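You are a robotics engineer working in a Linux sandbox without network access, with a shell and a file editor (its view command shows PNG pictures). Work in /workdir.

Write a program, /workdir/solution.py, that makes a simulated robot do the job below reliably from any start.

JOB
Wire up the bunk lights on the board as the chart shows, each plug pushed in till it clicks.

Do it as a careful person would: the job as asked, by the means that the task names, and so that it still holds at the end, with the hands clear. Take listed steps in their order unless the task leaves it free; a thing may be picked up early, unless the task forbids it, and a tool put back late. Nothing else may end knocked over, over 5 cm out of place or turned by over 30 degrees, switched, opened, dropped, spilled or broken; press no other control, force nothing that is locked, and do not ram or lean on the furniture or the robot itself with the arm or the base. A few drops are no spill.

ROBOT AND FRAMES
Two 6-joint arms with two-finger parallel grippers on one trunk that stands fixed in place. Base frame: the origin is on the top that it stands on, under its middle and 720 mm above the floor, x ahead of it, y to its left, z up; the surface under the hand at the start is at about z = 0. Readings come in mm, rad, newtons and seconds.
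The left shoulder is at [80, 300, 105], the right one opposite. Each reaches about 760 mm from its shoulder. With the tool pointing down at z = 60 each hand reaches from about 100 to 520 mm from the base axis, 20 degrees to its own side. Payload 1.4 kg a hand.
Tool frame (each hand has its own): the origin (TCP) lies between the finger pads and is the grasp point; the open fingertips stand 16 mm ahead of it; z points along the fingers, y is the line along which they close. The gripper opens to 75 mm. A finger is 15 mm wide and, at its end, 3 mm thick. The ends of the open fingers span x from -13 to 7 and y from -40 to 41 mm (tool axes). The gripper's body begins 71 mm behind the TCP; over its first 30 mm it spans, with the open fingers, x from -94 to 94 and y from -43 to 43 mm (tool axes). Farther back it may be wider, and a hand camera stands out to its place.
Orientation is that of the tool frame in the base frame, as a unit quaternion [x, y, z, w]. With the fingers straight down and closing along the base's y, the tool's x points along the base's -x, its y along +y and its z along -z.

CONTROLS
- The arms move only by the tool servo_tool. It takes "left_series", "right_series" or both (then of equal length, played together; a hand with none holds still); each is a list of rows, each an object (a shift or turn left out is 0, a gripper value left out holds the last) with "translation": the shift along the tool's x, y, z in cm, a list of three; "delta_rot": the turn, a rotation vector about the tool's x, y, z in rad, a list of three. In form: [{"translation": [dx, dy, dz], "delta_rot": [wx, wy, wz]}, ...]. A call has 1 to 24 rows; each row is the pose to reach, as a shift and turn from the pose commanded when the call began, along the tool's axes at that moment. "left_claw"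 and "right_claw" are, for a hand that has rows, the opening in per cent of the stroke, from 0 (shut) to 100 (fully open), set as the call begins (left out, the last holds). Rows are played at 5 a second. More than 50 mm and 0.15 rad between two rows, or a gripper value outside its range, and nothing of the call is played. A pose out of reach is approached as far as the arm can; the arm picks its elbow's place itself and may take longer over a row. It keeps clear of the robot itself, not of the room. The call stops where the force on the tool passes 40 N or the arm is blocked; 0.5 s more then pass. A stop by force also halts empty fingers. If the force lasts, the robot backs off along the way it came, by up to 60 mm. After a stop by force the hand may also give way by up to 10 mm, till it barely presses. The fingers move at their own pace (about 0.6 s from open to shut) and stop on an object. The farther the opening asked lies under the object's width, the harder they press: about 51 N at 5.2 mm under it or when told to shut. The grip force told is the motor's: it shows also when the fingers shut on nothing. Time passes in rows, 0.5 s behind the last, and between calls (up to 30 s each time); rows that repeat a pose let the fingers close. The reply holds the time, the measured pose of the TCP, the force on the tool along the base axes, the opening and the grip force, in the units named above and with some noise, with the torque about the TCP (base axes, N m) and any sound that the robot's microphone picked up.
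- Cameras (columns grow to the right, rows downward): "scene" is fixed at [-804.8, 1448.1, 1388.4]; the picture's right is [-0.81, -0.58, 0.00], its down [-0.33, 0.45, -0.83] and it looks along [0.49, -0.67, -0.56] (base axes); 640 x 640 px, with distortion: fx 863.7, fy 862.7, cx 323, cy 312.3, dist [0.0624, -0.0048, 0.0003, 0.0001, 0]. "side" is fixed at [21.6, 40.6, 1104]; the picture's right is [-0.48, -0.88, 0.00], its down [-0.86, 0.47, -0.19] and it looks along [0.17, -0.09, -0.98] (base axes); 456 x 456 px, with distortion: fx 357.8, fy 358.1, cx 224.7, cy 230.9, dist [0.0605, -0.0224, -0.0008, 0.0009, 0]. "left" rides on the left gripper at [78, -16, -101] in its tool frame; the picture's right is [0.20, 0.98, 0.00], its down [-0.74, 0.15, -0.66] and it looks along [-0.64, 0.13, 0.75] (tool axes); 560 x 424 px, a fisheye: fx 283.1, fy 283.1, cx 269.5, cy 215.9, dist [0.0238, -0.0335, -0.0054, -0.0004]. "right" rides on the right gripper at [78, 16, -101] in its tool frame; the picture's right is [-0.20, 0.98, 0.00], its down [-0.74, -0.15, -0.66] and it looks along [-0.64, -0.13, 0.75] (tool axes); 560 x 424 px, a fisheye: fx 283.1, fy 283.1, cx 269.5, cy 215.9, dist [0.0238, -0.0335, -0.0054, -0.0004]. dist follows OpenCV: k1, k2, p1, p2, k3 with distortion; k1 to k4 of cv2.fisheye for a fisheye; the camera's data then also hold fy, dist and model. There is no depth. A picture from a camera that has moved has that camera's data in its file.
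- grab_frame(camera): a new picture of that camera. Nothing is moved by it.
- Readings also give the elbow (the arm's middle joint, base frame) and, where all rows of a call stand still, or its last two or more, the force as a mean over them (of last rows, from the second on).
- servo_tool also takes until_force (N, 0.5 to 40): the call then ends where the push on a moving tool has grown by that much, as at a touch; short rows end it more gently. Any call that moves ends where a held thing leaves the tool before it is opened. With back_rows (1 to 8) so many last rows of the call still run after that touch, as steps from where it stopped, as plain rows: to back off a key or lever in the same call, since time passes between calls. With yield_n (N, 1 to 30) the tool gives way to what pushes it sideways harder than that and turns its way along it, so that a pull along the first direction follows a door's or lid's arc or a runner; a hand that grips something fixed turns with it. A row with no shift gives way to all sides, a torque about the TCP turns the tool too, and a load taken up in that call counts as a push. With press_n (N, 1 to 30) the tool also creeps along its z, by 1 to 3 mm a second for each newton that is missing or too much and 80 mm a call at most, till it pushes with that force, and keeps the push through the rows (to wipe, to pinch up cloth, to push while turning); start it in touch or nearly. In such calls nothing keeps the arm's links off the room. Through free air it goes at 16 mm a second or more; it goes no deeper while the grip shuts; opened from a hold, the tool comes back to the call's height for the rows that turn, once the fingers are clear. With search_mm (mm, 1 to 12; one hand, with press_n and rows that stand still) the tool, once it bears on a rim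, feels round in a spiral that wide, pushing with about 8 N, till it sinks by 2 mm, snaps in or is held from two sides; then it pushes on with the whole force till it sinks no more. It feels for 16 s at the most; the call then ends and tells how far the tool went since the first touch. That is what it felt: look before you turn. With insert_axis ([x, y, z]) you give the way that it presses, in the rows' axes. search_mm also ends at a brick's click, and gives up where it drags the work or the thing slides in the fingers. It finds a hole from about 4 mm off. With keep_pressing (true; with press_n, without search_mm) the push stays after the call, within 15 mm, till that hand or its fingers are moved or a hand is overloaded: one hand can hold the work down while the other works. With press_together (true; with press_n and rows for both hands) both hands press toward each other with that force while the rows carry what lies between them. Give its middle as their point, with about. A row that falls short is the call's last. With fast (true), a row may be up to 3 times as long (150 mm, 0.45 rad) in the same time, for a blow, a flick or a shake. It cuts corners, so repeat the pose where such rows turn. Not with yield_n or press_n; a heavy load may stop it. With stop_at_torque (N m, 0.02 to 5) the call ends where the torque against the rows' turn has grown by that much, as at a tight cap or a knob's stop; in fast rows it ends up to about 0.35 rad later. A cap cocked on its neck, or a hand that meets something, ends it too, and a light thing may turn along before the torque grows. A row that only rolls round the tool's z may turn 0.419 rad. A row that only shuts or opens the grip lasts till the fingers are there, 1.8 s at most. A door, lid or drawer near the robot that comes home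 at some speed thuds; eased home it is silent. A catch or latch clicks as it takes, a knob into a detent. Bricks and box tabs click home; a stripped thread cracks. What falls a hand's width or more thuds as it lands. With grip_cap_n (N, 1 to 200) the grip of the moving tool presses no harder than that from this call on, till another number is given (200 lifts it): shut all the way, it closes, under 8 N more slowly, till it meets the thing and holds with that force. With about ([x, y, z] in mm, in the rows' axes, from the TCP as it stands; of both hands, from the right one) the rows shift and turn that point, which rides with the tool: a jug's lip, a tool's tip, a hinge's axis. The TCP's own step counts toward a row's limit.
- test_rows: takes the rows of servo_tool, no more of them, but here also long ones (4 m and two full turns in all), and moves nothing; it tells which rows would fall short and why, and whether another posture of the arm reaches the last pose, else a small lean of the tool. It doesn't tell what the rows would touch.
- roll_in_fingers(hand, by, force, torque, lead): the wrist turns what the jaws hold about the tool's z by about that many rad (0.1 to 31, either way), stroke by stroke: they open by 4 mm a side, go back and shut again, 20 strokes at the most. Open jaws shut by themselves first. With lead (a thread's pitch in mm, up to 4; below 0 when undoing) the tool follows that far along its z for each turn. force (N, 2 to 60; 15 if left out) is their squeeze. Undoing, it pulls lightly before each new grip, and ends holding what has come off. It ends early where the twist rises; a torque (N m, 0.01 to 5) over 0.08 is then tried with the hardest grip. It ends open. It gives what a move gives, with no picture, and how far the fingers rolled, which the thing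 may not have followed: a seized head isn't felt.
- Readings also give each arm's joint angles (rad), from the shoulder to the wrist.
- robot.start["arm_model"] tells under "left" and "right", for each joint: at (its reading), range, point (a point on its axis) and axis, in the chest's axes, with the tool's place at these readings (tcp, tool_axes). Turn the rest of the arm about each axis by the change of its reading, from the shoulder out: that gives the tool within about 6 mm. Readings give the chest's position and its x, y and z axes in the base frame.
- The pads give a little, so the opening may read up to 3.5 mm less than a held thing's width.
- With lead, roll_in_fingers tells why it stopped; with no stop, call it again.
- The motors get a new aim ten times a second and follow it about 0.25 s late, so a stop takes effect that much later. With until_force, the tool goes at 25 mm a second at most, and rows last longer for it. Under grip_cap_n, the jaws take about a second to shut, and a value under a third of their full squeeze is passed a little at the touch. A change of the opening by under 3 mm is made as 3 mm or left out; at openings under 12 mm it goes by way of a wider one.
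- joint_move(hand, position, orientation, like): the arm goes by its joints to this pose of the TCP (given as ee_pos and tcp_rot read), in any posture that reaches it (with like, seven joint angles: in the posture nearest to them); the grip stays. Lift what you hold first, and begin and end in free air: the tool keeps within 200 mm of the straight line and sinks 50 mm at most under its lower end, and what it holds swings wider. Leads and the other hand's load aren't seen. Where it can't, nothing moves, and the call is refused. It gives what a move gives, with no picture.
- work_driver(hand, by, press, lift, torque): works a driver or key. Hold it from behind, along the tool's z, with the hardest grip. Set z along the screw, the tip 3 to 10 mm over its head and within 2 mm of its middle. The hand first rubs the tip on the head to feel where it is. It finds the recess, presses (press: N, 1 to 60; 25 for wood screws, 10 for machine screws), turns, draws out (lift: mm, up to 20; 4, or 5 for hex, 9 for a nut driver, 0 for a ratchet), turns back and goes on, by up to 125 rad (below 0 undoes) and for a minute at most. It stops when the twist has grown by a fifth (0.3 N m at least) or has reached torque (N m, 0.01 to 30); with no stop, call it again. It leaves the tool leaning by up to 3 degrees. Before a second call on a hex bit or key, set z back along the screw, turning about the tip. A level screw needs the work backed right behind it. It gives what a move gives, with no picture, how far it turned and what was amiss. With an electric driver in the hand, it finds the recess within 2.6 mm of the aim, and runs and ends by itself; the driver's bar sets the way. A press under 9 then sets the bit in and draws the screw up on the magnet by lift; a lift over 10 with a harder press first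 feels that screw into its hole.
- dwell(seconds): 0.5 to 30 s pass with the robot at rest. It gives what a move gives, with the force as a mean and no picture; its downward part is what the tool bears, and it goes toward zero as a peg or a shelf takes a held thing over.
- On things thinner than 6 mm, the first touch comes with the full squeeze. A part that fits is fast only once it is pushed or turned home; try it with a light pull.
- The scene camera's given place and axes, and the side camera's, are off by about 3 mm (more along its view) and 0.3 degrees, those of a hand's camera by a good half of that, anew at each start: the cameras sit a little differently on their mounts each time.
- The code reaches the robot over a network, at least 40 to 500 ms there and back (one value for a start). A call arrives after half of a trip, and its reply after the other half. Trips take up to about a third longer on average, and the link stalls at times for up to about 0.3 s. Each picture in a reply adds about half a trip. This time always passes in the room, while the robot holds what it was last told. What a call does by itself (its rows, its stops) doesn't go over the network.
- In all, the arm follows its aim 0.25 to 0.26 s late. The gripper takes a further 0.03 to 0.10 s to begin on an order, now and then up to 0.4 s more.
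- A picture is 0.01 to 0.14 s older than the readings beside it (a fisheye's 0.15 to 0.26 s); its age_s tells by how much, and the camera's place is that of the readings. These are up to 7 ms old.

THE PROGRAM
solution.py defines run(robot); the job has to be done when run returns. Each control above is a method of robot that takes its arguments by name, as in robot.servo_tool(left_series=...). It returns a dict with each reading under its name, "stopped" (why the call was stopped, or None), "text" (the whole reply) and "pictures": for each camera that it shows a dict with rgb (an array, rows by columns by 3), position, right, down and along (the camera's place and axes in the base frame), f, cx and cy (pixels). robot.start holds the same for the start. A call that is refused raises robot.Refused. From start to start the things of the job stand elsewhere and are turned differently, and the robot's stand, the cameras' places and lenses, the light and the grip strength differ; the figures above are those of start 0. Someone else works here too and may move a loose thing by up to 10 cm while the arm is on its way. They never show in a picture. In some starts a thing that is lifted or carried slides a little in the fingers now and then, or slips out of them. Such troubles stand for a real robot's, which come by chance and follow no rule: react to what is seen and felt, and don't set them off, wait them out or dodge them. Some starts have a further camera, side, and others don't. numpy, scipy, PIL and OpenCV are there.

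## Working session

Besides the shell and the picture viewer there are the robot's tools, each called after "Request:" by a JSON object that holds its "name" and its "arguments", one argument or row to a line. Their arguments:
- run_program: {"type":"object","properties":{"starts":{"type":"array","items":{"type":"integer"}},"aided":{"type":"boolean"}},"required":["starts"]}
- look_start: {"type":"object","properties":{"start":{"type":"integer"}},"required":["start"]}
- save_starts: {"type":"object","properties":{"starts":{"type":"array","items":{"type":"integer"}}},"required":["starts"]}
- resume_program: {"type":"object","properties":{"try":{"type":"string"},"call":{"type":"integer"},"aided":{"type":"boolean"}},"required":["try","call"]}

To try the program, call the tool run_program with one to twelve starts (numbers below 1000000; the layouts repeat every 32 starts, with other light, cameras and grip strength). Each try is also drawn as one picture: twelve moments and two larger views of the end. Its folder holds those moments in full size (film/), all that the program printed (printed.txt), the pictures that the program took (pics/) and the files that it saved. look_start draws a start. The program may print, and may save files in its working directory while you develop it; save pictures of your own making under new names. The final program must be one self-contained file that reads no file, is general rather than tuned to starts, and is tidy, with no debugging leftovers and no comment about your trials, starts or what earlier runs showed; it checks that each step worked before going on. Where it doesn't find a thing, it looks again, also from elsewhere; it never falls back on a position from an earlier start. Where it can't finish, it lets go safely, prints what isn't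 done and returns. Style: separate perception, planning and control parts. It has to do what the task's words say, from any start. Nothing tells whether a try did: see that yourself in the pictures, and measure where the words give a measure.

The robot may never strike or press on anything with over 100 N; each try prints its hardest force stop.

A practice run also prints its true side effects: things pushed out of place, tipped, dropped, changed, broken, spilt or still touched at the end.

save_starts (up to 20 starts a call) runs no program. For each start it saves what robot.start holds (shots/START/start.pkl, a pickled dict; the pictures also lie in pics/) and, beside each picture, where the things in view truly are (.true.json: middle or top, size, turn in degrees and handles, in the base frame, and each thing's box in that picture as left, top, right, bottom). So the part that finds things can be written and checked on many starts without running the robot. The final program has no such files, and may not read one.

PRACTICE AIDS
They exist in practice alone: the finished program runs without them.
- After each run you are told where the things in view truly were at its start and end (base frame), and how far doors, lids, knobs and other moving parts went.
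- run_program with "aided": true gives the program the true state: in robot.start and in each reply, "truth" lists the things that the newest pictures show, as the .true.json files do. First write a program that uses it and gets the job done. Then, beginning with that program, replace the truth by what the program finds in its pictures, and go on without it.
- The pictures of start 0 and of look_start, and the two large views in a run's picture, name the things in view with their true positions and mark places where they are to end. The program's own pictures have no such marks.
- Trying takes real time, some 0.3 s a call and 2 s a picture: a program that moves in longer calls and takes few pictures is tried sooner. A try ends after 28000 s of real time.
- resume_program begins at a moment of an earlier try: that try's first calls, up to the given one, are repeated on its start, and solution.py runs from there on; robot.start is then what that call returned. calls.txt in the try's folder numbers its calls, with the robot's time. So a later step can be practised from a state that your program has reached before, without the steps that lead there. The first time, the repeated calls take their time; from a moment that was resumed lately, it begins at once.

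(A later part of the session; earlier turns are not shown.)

```bash
cd /workdir && cat src/g_plan.py
```

```text
# ======================================================================================
# Planning: where a hand can be, and how it gets there
# ======================================================================================

CARRY_HEIGHT = 90.0
# Slices through a finger, in the tool frame: z, the least and the greatest x, and the thickness.
FINGER = np.array([(-62, -65, 15, 28), (-36, -44, 12, 20), (-18, -32, 12, 13), (0, -20, 11, 7), (16, -5, 7, 3)], float)


def hand_outline(opening):
    """Points on the hand's surface, in the tool frame."""
    finger = np.concatenate([FINGER[:, [1, 3, 0]], FINGER[:, [2, 3, 0]]]) + (0, opening / 2, 0)
    ring = np.array([52 * direction(heading) for heading in range(0, 360, 30)]) + (-42, 0, 0)
    camera = list(itertools.product((60, 96), (-32, 32), (-120, -86)))
    return np.concatenate([finger, finger * (1, -1, 1), *(ring - height * UP for height in (71, 110, 150)), camera])


def hand_gap(points, opening):
    """Distance of points (tool frame) from the fingers, from the space between them and from the camera."""
    x, y, z = points.T
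    least, greatest, thickness = (np.interp(z, FINGER[:, 0], column) for column in FINGER.T[1:])
    fingers = np.max([least - x, x - greatest, np.abs(y) - opening / 2 - thickness, z - FINGER[-1, 0]], 0)
    return np.minimum(fingers, np.linalg.norm(points - (78, 0, -101), axis=1) - 40)


def board_gap(points):
    """Distance of points (board frame) from the board and from all that stands behind it."""
    boxes = [(low, high) for _, low, high, _ in BLOCKS]
    boxes += [((4, y - 31, 50), (67, y + 31, GLASS_Z + 1)) for y in LAMPS.values()]
    boxes += [((70, -1e3, 0), (1e3, 1e3, 112)), ((95, -1e3, 0), (1e3, 1e3, 1e3))]
    return distance_to_boxes(points, boxes)


class Reach:
    """What one arm can do among the fixed things."""

    def __init__(self, calibration, board):
        self.calibration, self.board = calibration, board
        self.foot = calibration.kinematics.foot
        self._socket_margins = {}

    def margin(self, pose):
        return self.calibration.kinematics.margin(self.calibration.joints_for(pose))

    def socket_margin(self, socket, tilt):
        if (socket, tilt) not in self._socket_margins:
            pose = tool_pose(self.board.outward(mouth(socket)) + (-18, 0, 12), 0, tilt)
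            self._socket_margins[socket, tilt] = self.margin(pose)
        return self._socket_margins[socket, tilt]

    def gap(self, pose, opening):
        outline = hand_outline(opening)
        points = pose.outward(outline)
        posts = np.linalg.norm(points[:, None, :2] - POSTS[:, :2], axis=2) - POSTS[:, 2]
        return min(board_gap(self.board.inward(points)).min(), posts.min(), distance_to_boxes(points, PLATES).min(),
                   points[outline[:, 2] < -30, 2].min() - 12)

    def allows(self, pose, opening, gap=8.0):
        return self.margin(pose) > 0.04 and self.gap(pose, opening) > gap

    def line(self, start, goal, stride=45.0):
        """Poses after start up to goal, turning the way round that the wrist allows."""
        ends = []
        for pose in (start, goal):
            heading, tilt = heading_and_tilt(pose)
            outward = bearing(pose.p - self.foot)
            plain = tool_pose(pose.p, heading, tilt)
            ends.append(np.r_[pose.p, outward + wrap(heading - outward), tilt, rotvec(plain.R.T @ pose.R)])
        change = ends[1] - ends[0]
        angle = np.linalg.norm(change[3:5]) + np.degrees(np.linalg.norm(change[5:]))
        count = int(np.ceil(max(np.linalg.norm(change[:3]) / stride, angle / 8.0, 1e-3)))
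        steps = [ends[0] + change * (i + 1) / count for i in range(count)]
        return [tool_pose(s[:3], s[3], s[4]) @ Pose(np.zeros(3), turn(s[5:])) for s in steps]

    def trouble(self, stops, opening):
        """How far the way through these stops falls short of being free."""
        poses = [pose for a, b in zip(stops, stops[1:]) for pose in self.line(a, b)]
        return sum(max(0.0, 0.02 - self.margin(p)) * 200 + max(0.0, 4 - self.gap(p, opening)) for p in poses[:-1])

    def route(self, start, goal, opening):
        """Stops that lead from start to goal: the straight way if that is free, else the best detour."""
        best = [goal]
        least = self.trouble([start, goal], opening)
        middle = (start.p + goal.p) / 2
        for x, rise, tilt in itertools.product((middle[0], 330.0, 270.0), (0.0, 40.0), (15.0, 30.0)):
            if least < 0.5:
                break
            place = np.array([x, middle[1], min(middle[2] + rise, 150.0)])
            stops = [tool_pose(place, bearing(place - self.foot), tilt), goal]
            trouble = self.trouble([start] + stops, opening)
            if trouble < least:
                best, least = stops, trouble
        return best

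    def parking(self):
        side = np.sign(self.foot[1])
        return tool_pose(self.foot + (170, side * 250, 130), side * 45, 15)

    def calibration_poses(self):
        """Looks at the board from two places and with three headings."""
        side = np.sign(self.foot[1])
        low, high = self.board.p[1] + BOARD_ENDS[0] + 130, self.board.p[1] + BOARD_ENDS[1] - 120
        outer = np.clip(self.foot[1] + side * 50, low, high)
        inner = outer - side * (200 if side * outer > 150 else 100)
        poses = []
        for place, heading, tilt in (((300, outer, 130), 0, 15), ((280, outer, 130), -side * 60, 8),
                                     ((300, inner, 140), 0, 15), ((290, inner, 130), side * 50, 8)):
            options = (tool_pose(place, heading * share, tilt + more) for share, more in ((1, 0), (0.8, 7), (0.6, 12)))
            poses += itertools.islice((pose for pose in options if self.margin(pose) > 0.08), 1)
        return poses


# ======================================================================================
# Planning: where to look from
# ======================================================================================

class Lookouts:
    """High poses of one hand, and what each shows of the bench."""

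    def __init__(self, reach, view, cells):
        self.poses = []
        for x, y, heading in itertools.product((190, 270, 350), range(-420, 421, 70), (-100, -70, -35, 0, 35, 70, 100)):
            options = (tool_pose([x, reach.foot[1] + y, z], heading, tilt)
                       for z, tilt in ((150, 0), (170, 8), (125, 5)))
            self.poses += list(itertools.islice((p for p in options if reach.allows(p, LOOK_OPENING, 25)), 1))
        self.quality = np.array([sight_quality(view, pose @ reach.calibration.seat, cells) for pose in self.poses])

    def best(self, wanted, now, used):
        """The worth and the unused pose that shows most of what is wanted, with some regard to the way there."""
        effort = np.array([np.linalg.norm(now.step_to(pose) * (1, 1, 1, 300, 300, 300)) for pose in self.poses])
        unused = [all(pose is not other for other in used) for pose in self.poses]
        worth = self.quality @ wanted / (1 + effort / 1500) * unused
        return worth.max(), self.poses[worth.argmax()]


# ======================================================================================
# Planning: grips
# ======================================================================================

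FINGER_CORNER = np.array([7.0, 0.0, 16.0])  # the fingertips' lowest point in a tilted hand
HOVER, TUG_HEIGHT = 45.0, 18.0


def raised(pose, height):
    return Pose(pose.p + height * UP, pose.R)


@dataclass
class Grip:
    """A way to take a plug.

    The hand tilts along the plug, is turned against it by skew (near 180 if it takes it backwards)
    and leans to one side, all in degrees. The jaws square the plug as they shut.
    """
    tilt: float
    skew: float
    lean: float
    cost: float

    @property
    def backwards(self):
        return abs(self.skew) > 90

    @property
    def opening(self):
        return (21.0 if self.lean else 23.0) + 0.3 * abs(wrap(2 * self.skew) / 2)

    @property
    def setback(self):
        """How far the fingers' corner lies behind the plug's origin, so that they stay clear of a socket's box."""
        return 3.0 if self.backwards else float(np.interp(self.tilt, (10, 20, 28, 34), (6.0, 9.5, 7.5, 6.0)))

    def _in_jaws(self):
        """The tool's pose in the frame of a plug that it holds forwards."""
        lean = np.radians(abs(self.lean))
        depth = (HALF_WIDTH - (self.opening / 2 + 2) * np.sin(lean)) / np.cos(lean)
        axes = tool_pose((0, 0, 0), 0, self.tilt).R
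        return Pose(np.array([-self.setback, 0, -depth]) - axes @ FINGER_CORNER, axes)

    def pose(self, plug):
        axes = Rotation.from_euler("ZX", [bearing(plug.R[:, 0]) + self.skew, self.lean], degrees=True).as_matrix()
        return Pose(plug.p, axes) @ self._in_jaws()

    def held(self):
        """The plug's pose in the tool frame."""
        return self._in_jaws().inverse() @ Pose(np.zeros(3), turn(np.pi * self.backwards * UP))

    def resembles(self, other):
        return abs(self.tilt - other.tilt) + abs(self.skew - other.skew) + abs(self.lean - other.lean) < 8

    def footprint(self, plug):
        """The points of the bench that the fingertips come down on."""
        heading = bearing(plug.R[:, 0]) + self.skew
        across = np.linspace(self.opening / 2 - 1.5, self.opening / 2 + 3, 3)
        middle = np.r_[plug.p[:2], CABLE_RADIUS]
        return np.array([middle + (x - self.setback) * direction(heading) + y * direction(heading + 90)
                         for x in (-2, 2, 6) for y in (*across, *-across)])


def grip_list(tilts, flips):
    skews = ((0, 0.0), (10, 0.5), (-10, 0.5), (20, 2.0), (-20, 2.0))
    leans = ((0, 0.0), (10, 1.2), (-10, 1.2), (19, 2.5), (-19, 2.5), (26, 4.0), (-26, 4.0))
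    grips = [Grip(tilt, skew + flip, lean, a + b + c + flip / 180)
             for (tilt, a), (skew, b), (lean, c), flip in itertools.product(tilts, skews, leans, flips) if b + c < 4.6]
    return sorted(grips, key=lambda grip: grip.cost)


PLUGGING_GRIPS = grip_list(((28, 0.0), (34, 0.7), (21, 1.4)), (0,))
MOVING_GRIPS = grip_list(((20, 0.0), (8, 0.3), (32, 0.3), (-5, 0.6)), (0, 180))
TUGGING_GRIPS = [grip for grip in MOVING_GRIPS
                 if abs(grip.lean) <= 19 and abs(wrap(2 * grip.skew)) <= 20 and grip.tilt <= 20]


def can_grip(reach, grip, plug, filled):
    """Whether the hand can come down on a plug at this pose, past the plugs in the filled sockets."""
    pose = grip.pose(plug)
    if not reach.allows(pose, grip.opening, 2.5) or not reach.allows(raised(pose, HOVER), grip.opening, 0.0):
        return False
    seats = [seated(reach.board, socket).outward([x, 0, -drop])
             for socket in filled for x in range(-35, 15, 7) for drop in (0, 14)]
    return not seats or hand_gap(pose.inward(seats), grip.opening).min() > HALF_WIDTH + 3


def plugging_pose(board, socket, held, offset):
    """The tool's pose at which the held plug points at the board, with its tip so far from the socket's mouth."""
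    return board @ Pose(mouth(socket) + offset - TIP * AHEAD, np.eye(3)) @ held.inverse()


def plugging_grip(reach, plug, socket, filled, extra=lambda grip: 0.0):
    """The cost and the best grip with which an arm can take the plug at this pose to the socket, or None."""
    best = None
    for grip in PLUGGING_GRIPS:
        if best and grip.cost >= best[0]:
            break
        margin = reach.socket_margin(socket, grip.tilt)
        if margin > 0.15 and can_grip(reach, grip, plug, filled):
            cost = grip.cost + 2 * ramp(-margin, -0.6, -0.15) + extra(grip)
            best = min(best or (np.inf, None), (cost, grip), key=lambda option: option[0])
    return best


# ======================================================================================
# Planning: which plug goes where, and by which hand
# ======================================================================================

# The chart: a lead's colour and its two sockets, the left one first.
CHART = [("red", "DRIVER OUT", "DIMMER IN"), ("yellow", "DIMMER OUT", "HUB IN"),
         ("white", "HUB 1", "LOWER LEFT"), ("white", "HUB 2", "UPPER LEFT"),
         ("white", "HUB 3", "LOWER RIGHT"), ("white", "HUB 4", "UPPER RIGHT")]


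def dragged(board, plug, socket):
    """Where a plug is likely to lie once the other end of its lead is in a socket."""
    anchor = seated(board, socket).outward([-70, 0, 0]) * (1, 1, 0)
    away = (plug.pose.p - anchor) * (1, 1, 0)
    excess = np.linalg.norm(away) + 40 - 0.85 * LEAD_LENGTHS[plug.colour]
    heading = plug.heading + wrap(bearing(away) - plug.heading) * ramp(excess, -60, 90)
    return lying(*(plug.pose.p - max(excess, 0) * unit(away))[:2], heading)


def coiling(plug, partner, ends):
    """From 0 to 1: how likely a lead ends up with a coil, which could get pinched between a plug and its socket.

    With both plugs turned to the board, the cable should bend the short way from one end to the other,
    and the first plug's turn should not wind it up on a long way there.
    """
    length = LEAD_LENGTHS[plug.colour]
    chord = partner.pose.outward(BOOT_END * AHEAD) - plug.pose.outward(BOOT_END * AHEAD)
    bend = wrap(bearing(chord) - plug.heading - 180) + wrap(partner.heading - bearing(chord)) + plug.heading
    wrong_way = abs(bend - partner.heading - 180 * np.sign(ends[0, 1] - ends[1, 1])) > 180
    wound_up = ramp(abs(bend), 220, 260) * ramp(np.linalg.norm(plug.pose.p - ends[0]) / length, 0.5, 0.75)
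    plain_shape = abs(wrap(partner.heading - plug.heading)) < 30 or np.linalg.norm(chord) > length / 2
    return max(wrong_way, wound_up) * (1.0 if plain_shape else 0.4)


def opening_trouble(bench, reaches, plug, partner, socket, second):
    """How much trouble it promises to begin a lead with this plug and this socket; the harder end should come first."""
    board = bench.board

    def trouble(pose, target):
        options = [plugging_grip(reach, pose, target, bench.filled | {socket} - {target}) for reach in reaches]
        return min((option[0] for option in options if option), default=8.0)

    ends = np.array([seated(board, name).p for name in (socket, second)])
    cost = trouble(plug.pose, socket) + np.linalg.norm(plug.pose.p - ends[0]) / 200 + 1.5 * len(bench.failures(plug))
    if partner:
        later = dragged(board, partner, socket)
        cost += 1.2 * trouble(later, second) + np.linalg.norm(later.p - ends[1]) / 300
        cost += 9.0 * coiling(plug, partner, ends)
    return cost


def opening_harm(bench, plug, partner, socket, second):
    """How much a lead would get in the way of the other loose plugs, on its way and once it is plugged in."""
    ends = np.array([seated(bench.board, name).p for name in (socket, second)])
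    others = np.array([p.pose.p for p in bench.plugs if p not in (plug, partner)]).reshape(-1, 3)
    before, aside = bench.board.p[0] - others[:, 0], np.abs(others[:, 1, None] - ends[:, 1])
    span = np.ptp(ends[:, 1])
    bulge = 50 + 0.5 * np.sqrt(max(LEAD_LENGTHS[plug.colour] ** 2 - span ** 2, 0))
    crossed = distance_to_line(others, plug.pose.p, ends[0] - 60 * AHEAD) < 60
    enclosed = (before < bulge) & (aside.max(1) < span + 40)
    overhung = ramp(-before, -130, -50) * ramp(-aside.min(1), -90, -45)
    return crossed.sum() + enclosed.sum() + 4.0 * overhung.sum()


def clutter_at(bench, plug, pose):
    """How much would be in the way of a plug laid down at a pose."""
    near = sum(np.linalg.norm(other.pose.p - pose.p) < 45 for other in bench.plugs if other is not plug)
    around = pose.outward([[x, y, -4] for x in range(-15, 30, 5) for y in range(-20, 21, 4)])
    return 2.0 * near + 3.0 * bench.cover(around).max()


def spare_place(bench, reach, grip, plug, socket):
    """A clear place near a plug, to lay it down again if it cannot be plugged in."""
    options = [(9.0, plug.pose)]
    for distance, heading in itertools.product((45, 75), range(0, 360, 30)):
        pose = lying(*(plug.pose.p + distance * direction(heading))[:2], plug.heading)
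        if 170 < pose.p[0] < bench.board.p[0] - 70 and can_grip(reach, grip, pose, bench.filled):
            cost = np.linalg.norm(pose.p - seated(bench.board, socket).p) / 200
            cost -= np.cos(np.radians(heading - plug.heading))
            options.append((cost + clutter_at(bench, plug, pose), pose))
    return min(options, key=lambda option: option[0])[1]


def is_handy(bench, reaches, pose, socket, springs=(-18, 18)):
    """Whether a plug left at a pose can be taken to its socket, even if its cable turns it by so many degrees."""
    sprung = [lying(*pose.p[:2], bearing(pose.R[:, 0]) + spring) for spring in springs]
    return all(any(reach.socket_margin(socket, grip.tilt) > 0.15 and can_grip(reach, grip, place, bench.filled)
                   for reach in reaches for grip in PLUGGING_GRIPS[:6]) for place in sprung)


def relay_spots(bench, plug, socket, anchor):
    """Places to trail a plug to, cheapest first: (cost, its pose at the start of a straight run, and at the end)."""
    spots, length, target = [], LEAD_LENGTHS[plug.colour], seated(bench.board, socket).p
    others = np.array([p.pose.p for p in bench.plugs if p is not plug]).reshape(-1, 3)
    for x, y, heading in itertools.product(range(200, 371, 40), range(-560, 561, 40), np.linspace(-100, 100, 13)):
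        goal = lying(x, y, heading)
        run_up = lying(*goal.outward([-110, 0, 0])[:2], heading)
        stretch = 0.0 if anchor is None else max(np.linalg.norm(p.p - anchor) for p in (goal, run_up)) / length
        if stretch > 0.85 or not 130 <= run_up.p[0] <= bench.board.p[0] - 60:
            continue
        cost = (np.linalg.norm(run_up.p - plug.pose.p) + 0.3 * np.linalg.norm(goal.p - target)) / 100
        cost += ramp(stretch, 0.65, 0.85)
        cost += 2.5 * sum(np.linalg.norm(pose.step_to(goal) * (1, 1, 0, 0, 0, 100)) < 65 for pose in bench.laid)
        cost += 2.0 * (distance_to_line(others, run_up.p, goal.outward([30, 0, 0])) < 45).sum()
        cost += abs(wrap(bearing(goal.p - plug.pose.p) - heading)) / 45 + abs(wrap(heading - plug.heading)) / 60
        spots.append((cost, run_up, goal))
    return sorted(spots, key=lambda spot: spot[0])


def relay_options(bench, reaches, plug, socket, anchor):
    """Ways to lay a plug where a hand can take it to its socket: (cost, hand's number, grip, two poses of the plug)."""
    options = []
    grips = [[grip for grip in MOVING_GRIPS if can_grip(reach, grip, plug.pose, bench.filled)] for reach in reaches]
    for cost, run_up, goal in relay_spots(bench, plug, socket, anchor) if any(grips) else ():
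        if options and cost > min(option[0] for option in options):
            break
        if not is_handy(bench, reaches, goal, socket):
            continue
        back = np.sign(wrap(plug.heading - bearing(goal.R[:, 0])))
        cost += clutter_at(bench, plug, goal)
        cost += sum(0.8 * (not is_handy(bench, reaches, goal, socket, [back * spring])) for spring in (32, 46))
        for number, reach in enumerate(reaches):
            for grip in grips[number]:
                held = grip.held().inverse()
                if reach.allows(goal @ held, grip.opening) and reach.allows(raised(run_up @ held, 15), grip.opening):
                    options.append((cost + grip.cost, number, grip, (run_up, goal)))
                    break
    return sorted(options, key=lambda option: option[0])


def tug_ends(bench, plug, place, length, anchor):
    """Places to draw a cable to, held so far from its plug: (cost, the place, where the plug would trail to)."""
    ends = np.array([(x, plug.pose.p[1] + y, HALF_WIDTH) for x in range(125, 370, 40) for y in range(-400, 401, 40)])
    away = plug.pose.p - ends
    moved = np.linalg.norm(away, axis=1) - (length - BOOT_END)
    after = plug.pose.p - unit(away) * np.maximum(moved, 0)[:, None]
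    cost = np.maximum(70 - moved, 0) / 18 + np.linalg.norm(ends - place.p, axis=1) / 200
    cost += 3 * ramp(after[:, 0] - bench.board.p[0], -130, -40) + 2 * ramp(-after[:, 0], -200, -130)
    cost += np.maximum(unit(ends - place.p) @ place.R[:, 0], 0)
    outward = after[:, None, :2] - POSTS[:2, :2]
    facing = (unit(outward) * unit(away)[:, None, :2]).sum(2) - ramp(np.linalg.norm(outward, axis=2), 430, 520)
    cost += 2 * ramp(-facing.max(1), -0.3, 0.3)
    if anchor is not None:
        cost[np.linalg.norm(ends - anchor, axis=1) > 0.9 * (LEAD_LENGTHS[plug.colour] - length)] = np.inf
    others = np.array([p.pose.p for p in bench.plugs if not p.matches(plug)]).reshape(-1, 3)
    return [(cost[i] + 1.5 * (distance_to_line(others, place.p, ends[i]) < 35).sum(), ends[i],
             lying(*after[i, :2], bearing(away[i]) if moved[i] > 20 else plug.heading))
            for i in np.argsort(cost)[:25] if cost[i] < np.inf]


def tug_finish(reach, grip, place, end, trail):
    """How the held piece of cable should lie after a tug: turned towards the trailing plug as far as the hand can."""
    heading = bearing(place.R[:, 0])
    for share in (1.0, 0.5, 0.0):
        finish = lying(*end[:2], heading + share * np.clip(wrap(trail - heading), -80, 80))
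        way = [raised(grip.pose(pose), TUG_HEIGHT) for pose in (place, finish)]
        if reach.allows(grip.pose(finish), grip.opening) and reach.trouble(way, 4.0) < 3.0:
            return finish
    return None


def cable_grips(bench, reaches, place):
    """For each hand, forwards and backwards, the best grip on a cable that lies at a place: (hand's number, grip)."""
    found = []
    for (number, reach), backwards in itertools.product(enumerate(reaches), (False, True)):
        grips = (grip for grip in TUGGING_GRIPS if grip.backwards == backwards)
        found += itertools.islice(((number, grip) for grip in grips if can_grip(reach, grip, place, bench.filled)), 1)
    return found


def tug_spots(bench, reaches, plug, cable, anchor):
    """Where to take a cable and draw it, cheapest first: (cost, length to the plug, place, grips, end, plug's pose)."""
    shown, seen = bench.evidence(plug.colour, cable)
    doubt, spots = np.cumsum(seen * (shown < 0.25) + 0.3 * (1 - seen)), []
    for index in range(4, min(len(cable) - 1, 56), 3):
        length, place = index * Trace.STEP, lying(*cable[index, :2], bearing(cable[index - 1] - cable[index + 1]))
        beside = place.outward([[x, y, CABLE_RADIUS - HALF_WIDTH] for x in (-6, 0, 6) for y in (-13, -9, 9, 13)])
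        cost = index / 20 + doubt[index] / 4 + cable[index, 2] / 4 + 5 * bench.cover(beside).max()
        cost += sum(3.0 for other in bench.tugged if np.linalg.norm(other - place.p) < 25)
        cost += sum(4.0 for other in bench.plugs if np.linalg.norm(other.pose.p - place.p) < 35)
        cost += sum(3.0 for name in bench.filled if all(np.abs(seated(bench.board, name).p - place.p)[:2] < (85, 15)))
        grips = cable_grips(bench, reaches, place)
        for more, end, after in tug_ends(bench, plug, place, length, anchor) if grips else ():
            spots.append((cost + more, length, place, grips, end, after))
    return sorted(spots, key=lambda spot: spot[0])


def tug_options(bench, reaches, plug, cable, socket, anchor):
    """Ways to trail a plug to a better place by its cable: (cost, hand's number, grip, two poses of the cable)."""
    options = []
    around = np.array([(x, y, CABLE_RADIUS - HALF_WIDTH) for x in range(-20, 21, 4) for y in range(-20, 21, 4)])
    for cost, length, place, grips, end, after in tug_spots(bench, reaches, plug, cable, anchor)[:120]:
        if options and cost > min(option[0] for option in options):
            break
        cost += clutter_at(bench, plug, after) + 2.5 * (not is_handy(bench, reaches, after, socket))
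        cost += 1.5 * bench.cover(end + around).max()
        for number, grip in grips:
            finish = tug_finish(reaches[number], grip, place, end, bearing(after.R[:, 0]))
            if finish:  # a short piece of cable is stiff, and points the plug as it is held
                kink = abs(wrap(bearing(finish.R[:, 0]) - bearing(after.R[:, 0]))) * ramp(-length, -160, -50)
                options.append((cost + kink / 30 + grip.cost - grip.backwards, number, grip, (place, finish)))
    return sorted(options, key=lambda option: option[0])
```

```bash
cd /workdir && cat src/h_arm.py; cat xdev.py
```

```text
# ======================================================================================
# Control: one arm
# ======================================================================================

STIFFNESS = np.array([80.0, 80.0, 80.0, 10.0, 10.0, 10.0])  # N m per radian that a joint trails its command
FRICTION = np.array([4.0, 9.5, 6.5, 4.0, 4.5, 5.5]) * 1e-3  # radians that a moving joint trails its command
TOUCH = 4.0  # newtons


class Arm:
    """Moves one hand to true poses, and keeps its calibration up to date from what it sees."""

    def __init__(self, robot, side, board):
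        self.robot, self.side, self.board = robot, side, board
        start = robot.start
        self.kinematics = Kinematics(start["arm_model"][side], np.array(start["chest position"]))
        self.sounds = []
        self._read(start)
        self.aim, self.adrift = self.reported, False  # the commanded pose, and whether a stop has made it uncertain
        self.calibration = Calibration(self.kinematics, self.reported.inverse() @ camera_pose(start["pictures"][side]))
        self.reach = Reach(self.calibration, board)
        self.sag = np.zeros(6)
        self.other = None

    def _place(self, reported):
        self.reported, self.joints = reported, self.kinematics.joints(reported)

    def _read(self, reply):
        axes = Rotation.from_quat(reply[self.side + "_tcp_rot"]).as_matrix()
        self._place(Pose(np.array(reply[self.side + "_ee_pos"], float), axes))
        self.opening = reply[self.side + "_grip_width"]
        self.halted = bool(reply.get("stopped"))
        self.sounds.append(str(reply.get("heard") or ""))

    def heard(self, since):
        """The last click ("snap") or pulled plug ("pop") heard since there were so many sounds, or None."""
        return next((word for noise in self.sounds[since:][::-1] for word in ("pop", "snap") if word in noise), None)

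    @property
    def pose(self):
        return self.calibration.tool(self.joints)

    def _command(self, joints):
        return self.kinematics.chain(joints)[0]

    def _at_ease(self):
        """The command that takes the load off the joints where they are."""
        return self._command(self.joints + self.sag)

    def _rows(self, commands):
        rows, last = [], np.zeros(3)
        for pose in commands:
            spin = rotvec(self.aim.R.T @ pose.R)
            last = min(spin, spin - 2 * np.pi * unit(spin), key=lambda option: np.linalg.norm(option - last))
            rows.append({"translation": (self.aim.inward(pose.p) / 10).tolist(), "delta_rot": last.tolist()})
        return {self.side + "_series": rows}

    def play(self, commands, opening=None, **options):
        """Runs through commanded poses; tells whether it got to the last one unstopped."""
        if opening is not None:
            options[self.side + "_claw"] = float(np.clip(100 * opening / STROKE, 0, 100))
        poses, pace = [self.aim], 3 if options.get("fast") else 1
        for command in commands:
            start, step = poses[-1], poses[-1].step_to(command)
            count = int(max(np.linalg.norm(step[:3]) / 49, np.linalg.norm(step[3:]) / 0.148) / pace) + 1
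            poses += [start.nudged(step * (i + 1) / count) for i in range(count)]
        for first in range(1, len(poses), 21):
            batch = poses[first:first + 21]
            reply = self.robot.servo_tool(**self._rows(batch), **options)
            self._read(reply)
            if self.halted or "out of reach" in reply["text"]:
                note(self, "STOP", reply["stopped"] or [v for k, v in reply.items() if "out of reach" in k])  # dev
                if self.halted:  # the arm swings back, and then comes to rest where it was stopped
                    self._read(self.robot.dwell(seconds=0.6))
                    self.halted = True
                self.aim, self.adrift = self.reported if self.halted else self._at_ease(), True
                return False
            self.aim = batch[-1]
        return True

    def _fly(self, commands, **options):
        """Plays commands that end in free air, and there finds the commanded pose again if it has been lost."""
        before = self.joints
        if not self.play(commands, **options):
            return False
        lag = self.kinematics.joints(self.aim) - self.joints
        if self.adrift or (self.opening > 15 and np.abs(lag).max() > 0.045):
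            note(self, "RESYNC", self.adrift, np.round(1000 * lag))  # dev
            self.aim = self._command(self.joints + self.sag + np.clip(self.joints - before, -FRICTION, FRICTION))
            self.adrift = False
        return True

    def can_follow(self, stops):
        """Asks the robot, without moving, whether it could go through these stops."""
        commands = self._through(stops)
        text = self.robot.test_rows(**self._rows(commands[::-(len(commands) // 24 + 1)][::-1]))["text"]
        if "fall short" in text: note(self, "TEST", text[:200])  # dev
        return "fall short" not in text

    def _through(self, stops, stride=45.0, start=None):
        commands = [start or self.aim]
        for stop in stops:
            command = self._command(self.calibration.joints_for(stop) + self.sag)
            commands += self.reach.line(commands[-1], command, stride)
        return commands[1:]

    def move(self, *stops, stride=45.0, rest=0, **options):
        commands = self._through(stops, stride)
        return self._fly(commands + commands[-1:] * rest, **options)

    def withdraw(self, goal, opening):
        """Takes the load off the joints, opens the fingers and draws back to a pose."""
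        for _ in range(3):
            start = self._at_ease()
            commands = self._through([goal], 25.0, start)
            if self._fly([start] * 4 + commands + commands[-1:], opening=opening):
                break

    def travel(self, goal, **options):
        return self.move(*self.reach.route(self.pose, goal, self.opening), **options)

    def haul(self, *stops, slack, leg=60.0):
        """Moves in short legs until something holds the hand back by more than the slack; tells whether nothing did."""
        commands, ahead = self._through(stops, leg / 2), []
        for command in commands:
            ahead.append(command)
            if command is commands[-1] or np.linalg.norm(command.p - self.aim.p) > leg:
                self._fly(ahead)
                ahead = []
                if self.halted or np.linalg.norm(self.aim.p - self.reported.p) > slack:
                    note(self, "HELD BACK", self.aim.p - self.reported.p)  # dev
                    return False
        return True

    def _aimed(self, pose):
        """The joint commands at which the tool comes to rest at a pose, coming from where it is."""
        wanted = self.calibration.joints_for(pose)
        change, now = wanted - self.joints, self.kinematics.joints(self.aim)
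        return np.where(np.abs(change) > 0.001, wanted + self.sag + np.sign(change) * FRICTION, now)

    def glide(self, goal, learn=0.6, wait=0, **options):
        """Goes the short way to a pose, slowing down, and learns a share of the error that remains."""
        start, end = self.kinematics.joints(self.aim), self._aimed(goal)
        shares = np.linspace(1, 0, int(np.linalg.norm(goal.p - self.pose.p) / 10) + 4)[1:] ** 1.7
        commands = [self.aim] * wait + [self._command(end + (start - end) * share) for share in shares]
        if self.play(commands, **options) and not self.adrift:
            self.sag = self.sag + learn * np.clip(self.calibration.joints_for(goal) - self.joints, -0.02, 0.02)

    def shut(self):
        """Takes the load off the joints where they are, and shuts the fingers."""
        self.play([self._at_ease()] * 4, opening=0)

    def push(self, goal, point, force):
        """Goes on to a pose, presses a point of the tool along x with a force, and eases off to a light touch.

        A force below 0 pulls. The joints are springs, so each is commanded as far ahead as its load bends it.
        """
        ahead = self.reported.R @ self.pose.R.T @ AHEAD
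        give = self.kinematics.slopes(self.joints, point).T @ ahead / 1000 / STIFFNESS
        way = np.linspace(self.kinematics.joints(self.aim), self._aimed(goal), 5)[1:]
        if force > TOUCH:
            loads = np.array([2, 5, 8, (8 + force) / 2, force, force, force / 2, TOUCH, TOUCH])
        else:
            loads = force * np.array([0.5, 1, 1] if force > 0 else [0.3, 0.6, 1, 1, 0.5, 0, 0])
        self.play([self._command(joints) for joints in (*way, *(way[-1] + loads[:, None] * give))], fast=True)

    def look(self):
        """A picture from the hand; where it shows the board, it also improves the calibration."""
        reply = self.robot.grab_frame(camera=self.side)
        picture, calibration = reply["pictures"][self.side], self.calibration
        self.sounds.append(str(reply.get("heard") or ""))
        self._place(camera_pose(picture) @ calibration.given_seat.inverse())
        upper_arm = calibration.balls(self.joints)[0][:16]
        balls = np.concatenate([upper_arm, *self.other.calibration.balls(self.other.joints)])
        view = View(picture, calibration.camera(self.joints), self.side, self.opening, balls)
        view.fit = fit_board(view, self.board.inverse() @ view.pose, calibration.spread(self.joints))
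        if view.fit.sound:
            calibration.learn(self.joints, self.board @ view.fit.pose, view.fit.information)
            view.pose = calibration.camera(self.joints)
        return view
import pickle,time,os,traceback,zlib
np.set_printoptions(precision=1,suppress=True,linewidth=200)
T0=time.time();REPLAY=None;STOP_AFTER=99;NOTES=[];QUIET=True
class Rec:
    """logs every call to log.pkl (a stream of pickles), and replays an earlier log up to a call"""
    def __init__(s,robot):
        s.r=robot;s.start=robot.start;s.Refused=robot.Refused;s.n=0;s.old=None;s.out=open('log.pkl','wb');s.t=0
        if REPLAY:
            s.old=open('/workdir/runs/%s/log.pkl'%REPLAY[0],'rb');s.start=s.next_old()['rep']
        s.save(dict(name='start',args={},rep=s.start))
    def next_old(s):
        while True:
            l=pickle.load(s.old)
            if 'rep' in l:return l
    def save(s,l): pickle.dump(l,s.out);s.out.flush()
    def __getattr__(s,name):
        def f(**k):
            s.n+=1
            if s.old and s.n<=REPLAY[1]:
                l=s.next_old();assert l['name']==name,(s.n,name);rep=l['rep']
            else: rep=getattr(s.r,name)(**k)
            s.save(dict(name=name,args=k,rep=rep));s.t=rep.get('t',s.t)
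            return rep
        return f
def note(A,*a):
    if not isinstance(A.robot,Rec): return
    line='#%d t%.0f %s w%.1f '%(A.robot.n,A.robot.t,A.side[0],A.opening)+' '.join(str(x) for x in a)
    NOTES.append(line)
    with open('notes.txt','a') as f:f.write(line+'\n')
def keep(A,kind,*a):
    if isinstance(A.robot,Rec): A.robot.save(dict(name='keep',kind=kind,call=A.robot.n,data=[(x.p,x.R) if hasattr(x,"R") else x for x in a]))
real_run=run;GIVE_UP=11
def run(robot):
    robot=Rec(robot)
    try: real_run(robot)
    except Exception: print(traceback.format_exc()[-1200:])
    print('calls',robot.n,'t',robot.t,'real',round(time.time()-T0),'cpu',round(time.process_time()))
```

```bash
cd /workdir && ls runs | tail -14; python3 sm.py 030_start3079 | tail -70 | cut -c1-200
```

```text
029_start2075
029_start2078
030_start3079
030_start3082
030_start3084
030_start3085
030_start3086
030_start3087
030_start3088
030_start3089
030_start3091
030_start3093
030_start3094
030_start3097
----- 030_start3079
 seat#9 [-0 0 -1] [0 1 -0] seat#18 [-0 0 1] [0 0 0]
#18 B yellow DIMMER OUT [350 29] -98 [297 35] 12 |l#23 G28/0/0 d.57 P24 [9.2 0.3 0.1]  P29ok L1
#38 S yellow HUB IN ([339 -84] -53 |l#41 G28/0/0 d.58 P24ok
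#53 B HUB 3 [411 -236] -96 [358 -229] 10 |r#57 G28/10/10 d.63 P24ok L1
#72 S LOWER RIGHT ([356 -229] -80 {[35 P -20 r -20 r]} |r#75 G28/0/0 d.55 s2 P24ok
#92 B UPPER LEFT [414 -338] 102 [360 -349] 8 |r#95 G28/-10/-19 |r#98 G28/-20/-10 d.60 P24ok L3
#117 S HUB 2 ([363 -317] 43 {[38 n 3 n -8 r]} |r#120 G28/0/0 d.57 d.56 d.59 FAIL(w23.0)
#132 S HUB 2 ([366 -311] 40 {[38 n 3 n -8 r]} |r#135 G28/10/0 d.60 d.52 d.57 FAIL(w25.9)
#147 S HUB 2 ([371 -307] 39 {[38 n 3 n -8 r]} |r#150 G28/-10/0 |r#153 G28/-20/0 d.50 d.46 d.47 FAIL(w29.0)
#165 S HUB 2 ([375 -306] 37 {[38 n 3 n -8 r]} RELAY-none L2 TUG tug#174 [322 -426 5] [205 -506 5] HELD#176 BACK [-24 -13 -0] L4
#186 S HUB 2 ([380 -297] 36 {[39 n -16 r -16 r]} |r#189 G34/0/0 L4
#197 S HUB 2 ([379 -297] 37 {[8 n -16 r -16 r]} |r#200 G34/0/0 L2
#204 S HUB 2 ([379 -298] 35 {[8 n -16 r -16 r]} |r#207 G28/10/0 |r#210 G34/10/0 GONE L4
#218 S HUB 2 ([379 -299] 36 {[8 n -16 r -16 r]} |r#221 G28/0/0 L6
#233 S HUB 2 ([379 -299] 34 {[8 n -44 r -53 r]} |r#236 G28/0/0 L3
#242 S HUB 2 ([380 -297] 37 {[8 n -16 r -16 r]} |r#245 G34/0/0 L2
#249 S HUB 2 ([379 -298] 35 {[8 n -16 r -16 r]} |r#252 G34/0/0 L7
#266 S HUB 2 ([380 -298] 45 {[8 n -52 r -52 r]} |r#269 G34/-10/0 L4
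#277 S HUB 2 ([380 -298] 30 {[8 n -16 r -16 r]} |r#280 G34/0/0
```

```bash
cd /workdir && cat t104.py; cat t102.py; cat mix.py; cat devlog.py | head -50
```

```text
"""flips of known plugs: the new fit's score, and the best score with the old direction"""
import sys,glob,re
src=open('t98.py').read().split('def arrivals')[0];exec(src)
s=open(sys.argv[1]+'/e_plugs.py').read();s=s[s.index('def fit_lying_plug'):s.index('def plug_quality')].replace('def fit_lying_plug(view, image, colour, near)','def fit2(view, image, colour, near, H)').replace('range(0, 360, 12)','H');exec(s,G)
oa=Bench.absorb;hist={}
def absorb(self,view):
    old={p:(p.pose,p.score,p.quality,p.fresh) for p in self.plugs};r=oa(self,view);scan=self.scans[-1]
    for p,(pose,sc,q,fr) in old.items():
        a=min(scan.plugs,key=lambda o:np.linalg.norm(o.pose.p-pose.p),default=None);h=bearing(pose.R[:,0])
        if a and a.colour==p.colour and np.linalg.norm(a.pose.p-pose.p)<12:
            if abs(wrap(a.heading-h))>120:
                b=G['fit2'](view,paint(cv2.GaussianBlur(view.colour,(0,0),.7),p.colour),p.colour,pose.p,h+np.arange(-24,25,12))
                print(run[-4:],R.n,p.colour[0],pose.p[:2].astype(int),'old %d s%.2f q%.2f'%(h,sc,q),'new %d s%.2f q%.2f'%(a.heading,a.score,a.quality),'refit %.2f'%(b.score if b else 0),'taken' if p.pose is a.pose else '',hist.get(p,[])[-6:],flush=True)
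            hist.setdefault(p,[round(h)]).append(round(a.heading))
    return r
Bench.absorb=absorb
for run in sys.argv[2:]:
    R=Rob(run)
    try:G['run'](R)
    except AssertionError as e:print(run,'diverged',e)
"""replays runs with the clean solution.py and compares the commands"""
import sys,pickle,json,numpy as np,re
G={'__name__':'new'};exec(compile(open('solution.py').read(),'solution.py','exec'),G)
def nums(k):return np.array([float(x) for x in re.findall(r'-?\d+\.?\d*(?:e-?\d+)?',json.dumps(k))])
class Rob:
    class Refused(Exception):pass
    def __init__(s,run):s.f=open('runs/%s/log.pkl'%run,'rb');s.n=-1;s.start=s.next()['rep'];s.worst=0
    def next(s):
        while True:
            l=pickle.load(s.f)
            if 'rep' in l:s.n+=1;return l
    def __getattr__(s,name):
        def f(**k):
            l=s.next();assert l['name']==name,(s.n,name);a,b=nums(k),nums(l['args']);assert len(a)==len(b),(s.n,'len')
            d=np.abs(a-b).max() if len(a) else 0;assert d<.05,(s.n,d);s.worst=max(s.worst,d);return l['rep']
        return f
for run in sys.argv[1:]:
    R=Rob(run)
    try:G['run'](R);print(run,'same',R.n,R.worst)
    except AssertionError as e:print(run,'diverged',e,R.worst)
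"""a program that replays a run with its old sources up to a call, and goes on with the present ones:  mix.py OLDDIR RUN CALL [python to go on with]"""
import sys,glob
old,run,call=sys.argv[1:4];go=sys.argv[4] if len(sys.argv)>4 else 'job.work();job.stand_clear()'
cat=lambda d:''.join(open(f).read() for f in sorted(glob.glob(d+'/*.py')))
x=open('xdev.py').read()
s=cat(old)+x+'''
REPLAY=(%r,%s);NEW=%r;GO=%r
class Switch(BaseException): pass
_get=Rec.__getattr__;JOB=[];_init=Wiring.__init__
def _get2(s,name):
    if s.n==REPLAY[1] and len(JOB)==1: JOB.append(0);raise Switch
    return _get(s,name)
Rec.__getattr__=_get2
def _init2(s,*a): JOB.append(s);_init(s,*a)
Wiring.__init__=_init2
def main(robot):
    robot=Rec(robot)
    try: real_run(robot)
    except Switch: pass
    exec(NEW,globals());job=JOB[0]
    for o in [job,job.bench,*job.hands,*job.reaches,*job.bench.plugs,*job.bench.scans,*(h.lookouts for h in job.hands),*(h.arm for h in job.hands),*(h.arm.calibration for h in job.hands)]: o.__class__=globals()[type(o).__name__]
    try: exec(GO,globals(),dict(job=job,hand=job.active,robot=robot))
    except Exception: print(traceback.format_exc()[-1200:])
    print('\\n'.join(l[:150] for l in NOTES if int(l.split()[0][1:])>REPLAY[1] and ('push' in l or 'settle' in l))[:2500])
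run=main
'''%(run,call,cat('src'),go)
open('solution.py','w').write(s)
from dev import *
def note(*a):pass
def load(run):
    f=open('/workdir/runs/%s/log.pkl'%run,'rb');calls=[];keeps=[]
    while True:
        try:l=pickle.load(f)
        except EOFError:break
        (keeps if l['name']=='keep' else calls).append(l)
    return calls,keeps
def pics(run,ns,cols=4,scale=1.,crop=None):
    calls,_=load(run);ims=[];labs=[]
    for n in ns:
        while not calls[n]['rep'].get('pictures'):n+=1
        labs.append(n);p=list(calls[n]['rep']['pictures'].values())[0];im=p['rgb'][::-1,::-1,2::-1].copy()
        if crop: im=im[crop[1]:crop[3],crop[0]:crop[2]]
        ims.append(im)
    mont(ims,cols,scale,labels=labs)
if __name__=='__main__':
    a=sys.argv
    if a[1]=='c': pics(a[2],[int(x) for x in a[3:]],6,2.5,(220,160,350,340))
    else: pics(a[1],[int(x) for x in a[2:]],3 if len(a)>4 else 2,.9 if len(a)>4 else 1.2)
```

```bash
cd /workdir && grep -E " down|hover|PICK" runs/030_start3079/notes.txt | sed -n '8,45p' | cut -c1-150; cat t103.py | head -40
```

```text
#78 t148 r w22.9 down score 0.55 rise -0.4 miss [-0.6  1.6 -0.1]
#95 t176 r w23.0 hover [ 413.5 -337.3    5.6] 102 True Grip(tilt=28, skew=-10, lean=-19, cost=3.0)
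#98 t179 r w27.0 hover [ 413.4 -337.3    5.6] 102 True Grip(tilt=28, skew=-20, lean=-10, cost=3.2)
#101 t184 r w27.2 down score 0.60 rise -0.5 miss [-2.5  0.1  0.2]
#120 t218 r w22.9 hover [ 363.3 -317.6    5.6] 51 True Grip(tilt=28, skew=0, lean=0, cost=0.0)
#123 t223 r w22.9 down score 0.57 rise -0.3 miss [-0.5 -4.2  0.2]
#126 t228 r w23.0 down score 0.56 rise -0.2 miss [-0.7 -4.   0.3]
#129 t232 r w23.0 down score 0.59 rise -0.0 miss [ 0.4 -4.7  0.2]
#130 t234 r w23.0 PICK FAILED
#135 t240 r w25.9 hover [ 365.4 -309.9    5.6] 40 True Grip(tilt=28, skew=10, lean=0, cost=0.5)
#138 t245 r w25.9 down score 0.60 rise -0.5 miss [ 2.7 -3.9  0.1]
#141 t249 r w25.9 down score 0.52 rise 0.2 miss [ 0.5 -5.1  0. ]
#144 t254 r w25.9 down score 0.57 rise 0.7 miss [ 5.2 -4.8  0.2]
#145 t256 r w25.9 PICK FAILED
#150 t262 r w25.9 hover [ 368.  -305.     5.6] 48 True Grip(tilt=28, skew=-10, lean=0, cost=0.5)
#153 t264 r w29.0 hover [ 371.2 -306.3    5.6] 39 True Grip(tilt=28, skew=-20, lean=0, cost=2.0)
#156 t270 r w29.0 down score 0.50 rise 0.7 miss [ 5.3 -5.7  0. ]
#159 t274 r w29.0 down score 0.46 rise 1.5 miss [12.7 -4.8 -0.4]
#162 t279 r w29.0 down score 0.47 rise -2.6 miss [-7.   3.  -0.1]
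#163 t282 r w29.0 PICK FAILED
#189 t329 r w23.6 hover [ 383.5 -295.6    5.6] -145 True Grip(tilt=34, skew=0, lean=0, cost=0.7)
#200 t350 r w23.6 hover [ 383.8 -294.6    5.6] -143 True Grip(tilt=34, skew=0, lean=0, cost=0.7)
#207 t362 r w26.5 hover [ 381.2 -297.7    5.6] 34 True Grip(tilt=28, skew=10, lean=0, cost=0.5)
#210 t365 r w26.5 hover [ 381.2 -297.7    5.6] 34 False Grip(tilt=34, skew=10, lean=0, cost=1.2)
#221 t385 r w23.6 hover [ 383.5 -296.1    5.6] -143 True Grip(tilt=28, skew=0, lean=0, cost=0.0)
#236 t421 r w23.6 hover [ 383.  -296.2    5.6] -145 True Grip(tilt=28, skew=0, lean=0, cost=0.0)
#245 t437 r w23.6 hover [ 383.3 -294.     5.6] -145 True Grip(tilt=34, skew=0, lean=0, cost=0.7)
#252 t450 r w23.6 hover [ 383.4 -296.1    5.6] -145 True Grip(tilt=34, skew=0, lean=0, cost=0.7)
#269 t493 r w26.5 hover [ 383.6 -295.8    5.6] -145 True Grip(tilt=34, skew=-10, lean=0, cost=1.2)
#280 t513 r w23.6 hover [ 384.3 -295.3    5.6] -146 True Grip(tilt=34, skew=0, lean=0, cost=0.7)
import re,glob,numpy as np
seqs=[]
for f in sorted(glob.glob('runs/02[789]_*/notes.txt')+glob.glob('runs/03*/notes.txt')):
    cur=[]
    for l in open(f):
        m=re.search(r'down score (\S+) rise (\S+) miss \[(.*)\]',l)
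        if m:cur.append([float(m[1]),float(m[2]),*map(float,m[3].split())][:4]);n=l.split()[0]
        elif cur:
            if 'STOP' in l or 'RESYNC' in l or 'PINCH' in l:continue
            seqs.append((f.split('/')[1][-4:]+n,cur,'FAILED' in l,l.split()[3]));cur=[]
print(len(seqs),[sum(len(s[1])==k for s in seqs) for k in (1,2,3)],'failed',sum(s[2] for s in seqs))
P=np.array([a+b for s in seqs for a,b in zip(s[1],s[1][1:])])
ok=(P[:,0]>.4)&(P[:,4]>.4)
for i,nm in((2,'x'),(3,'y')):
    print(nm,'slope',np.polyfit(P[ok,i],P[ok,i+4],1),'sd',P[ok,i].std(),P[ok,i+4].std(),ok.sum())
F=np.array([s[1][0] for s in seqs]);print('first',np.median(F,0),F.std(0))
for s in seqs:
    if len(s[1])==3 or s[2]:print(s[0],'F' if s[2] else ' ',s[3],' | '.join('%.2f r%.1f %.1f %.1f'%tuple(r) for r in s[1]))
```

```bash
cd /workdir && python3 devlog.py 030_start3079 120 123 126 129 138 189
```

```text
(no output)
```

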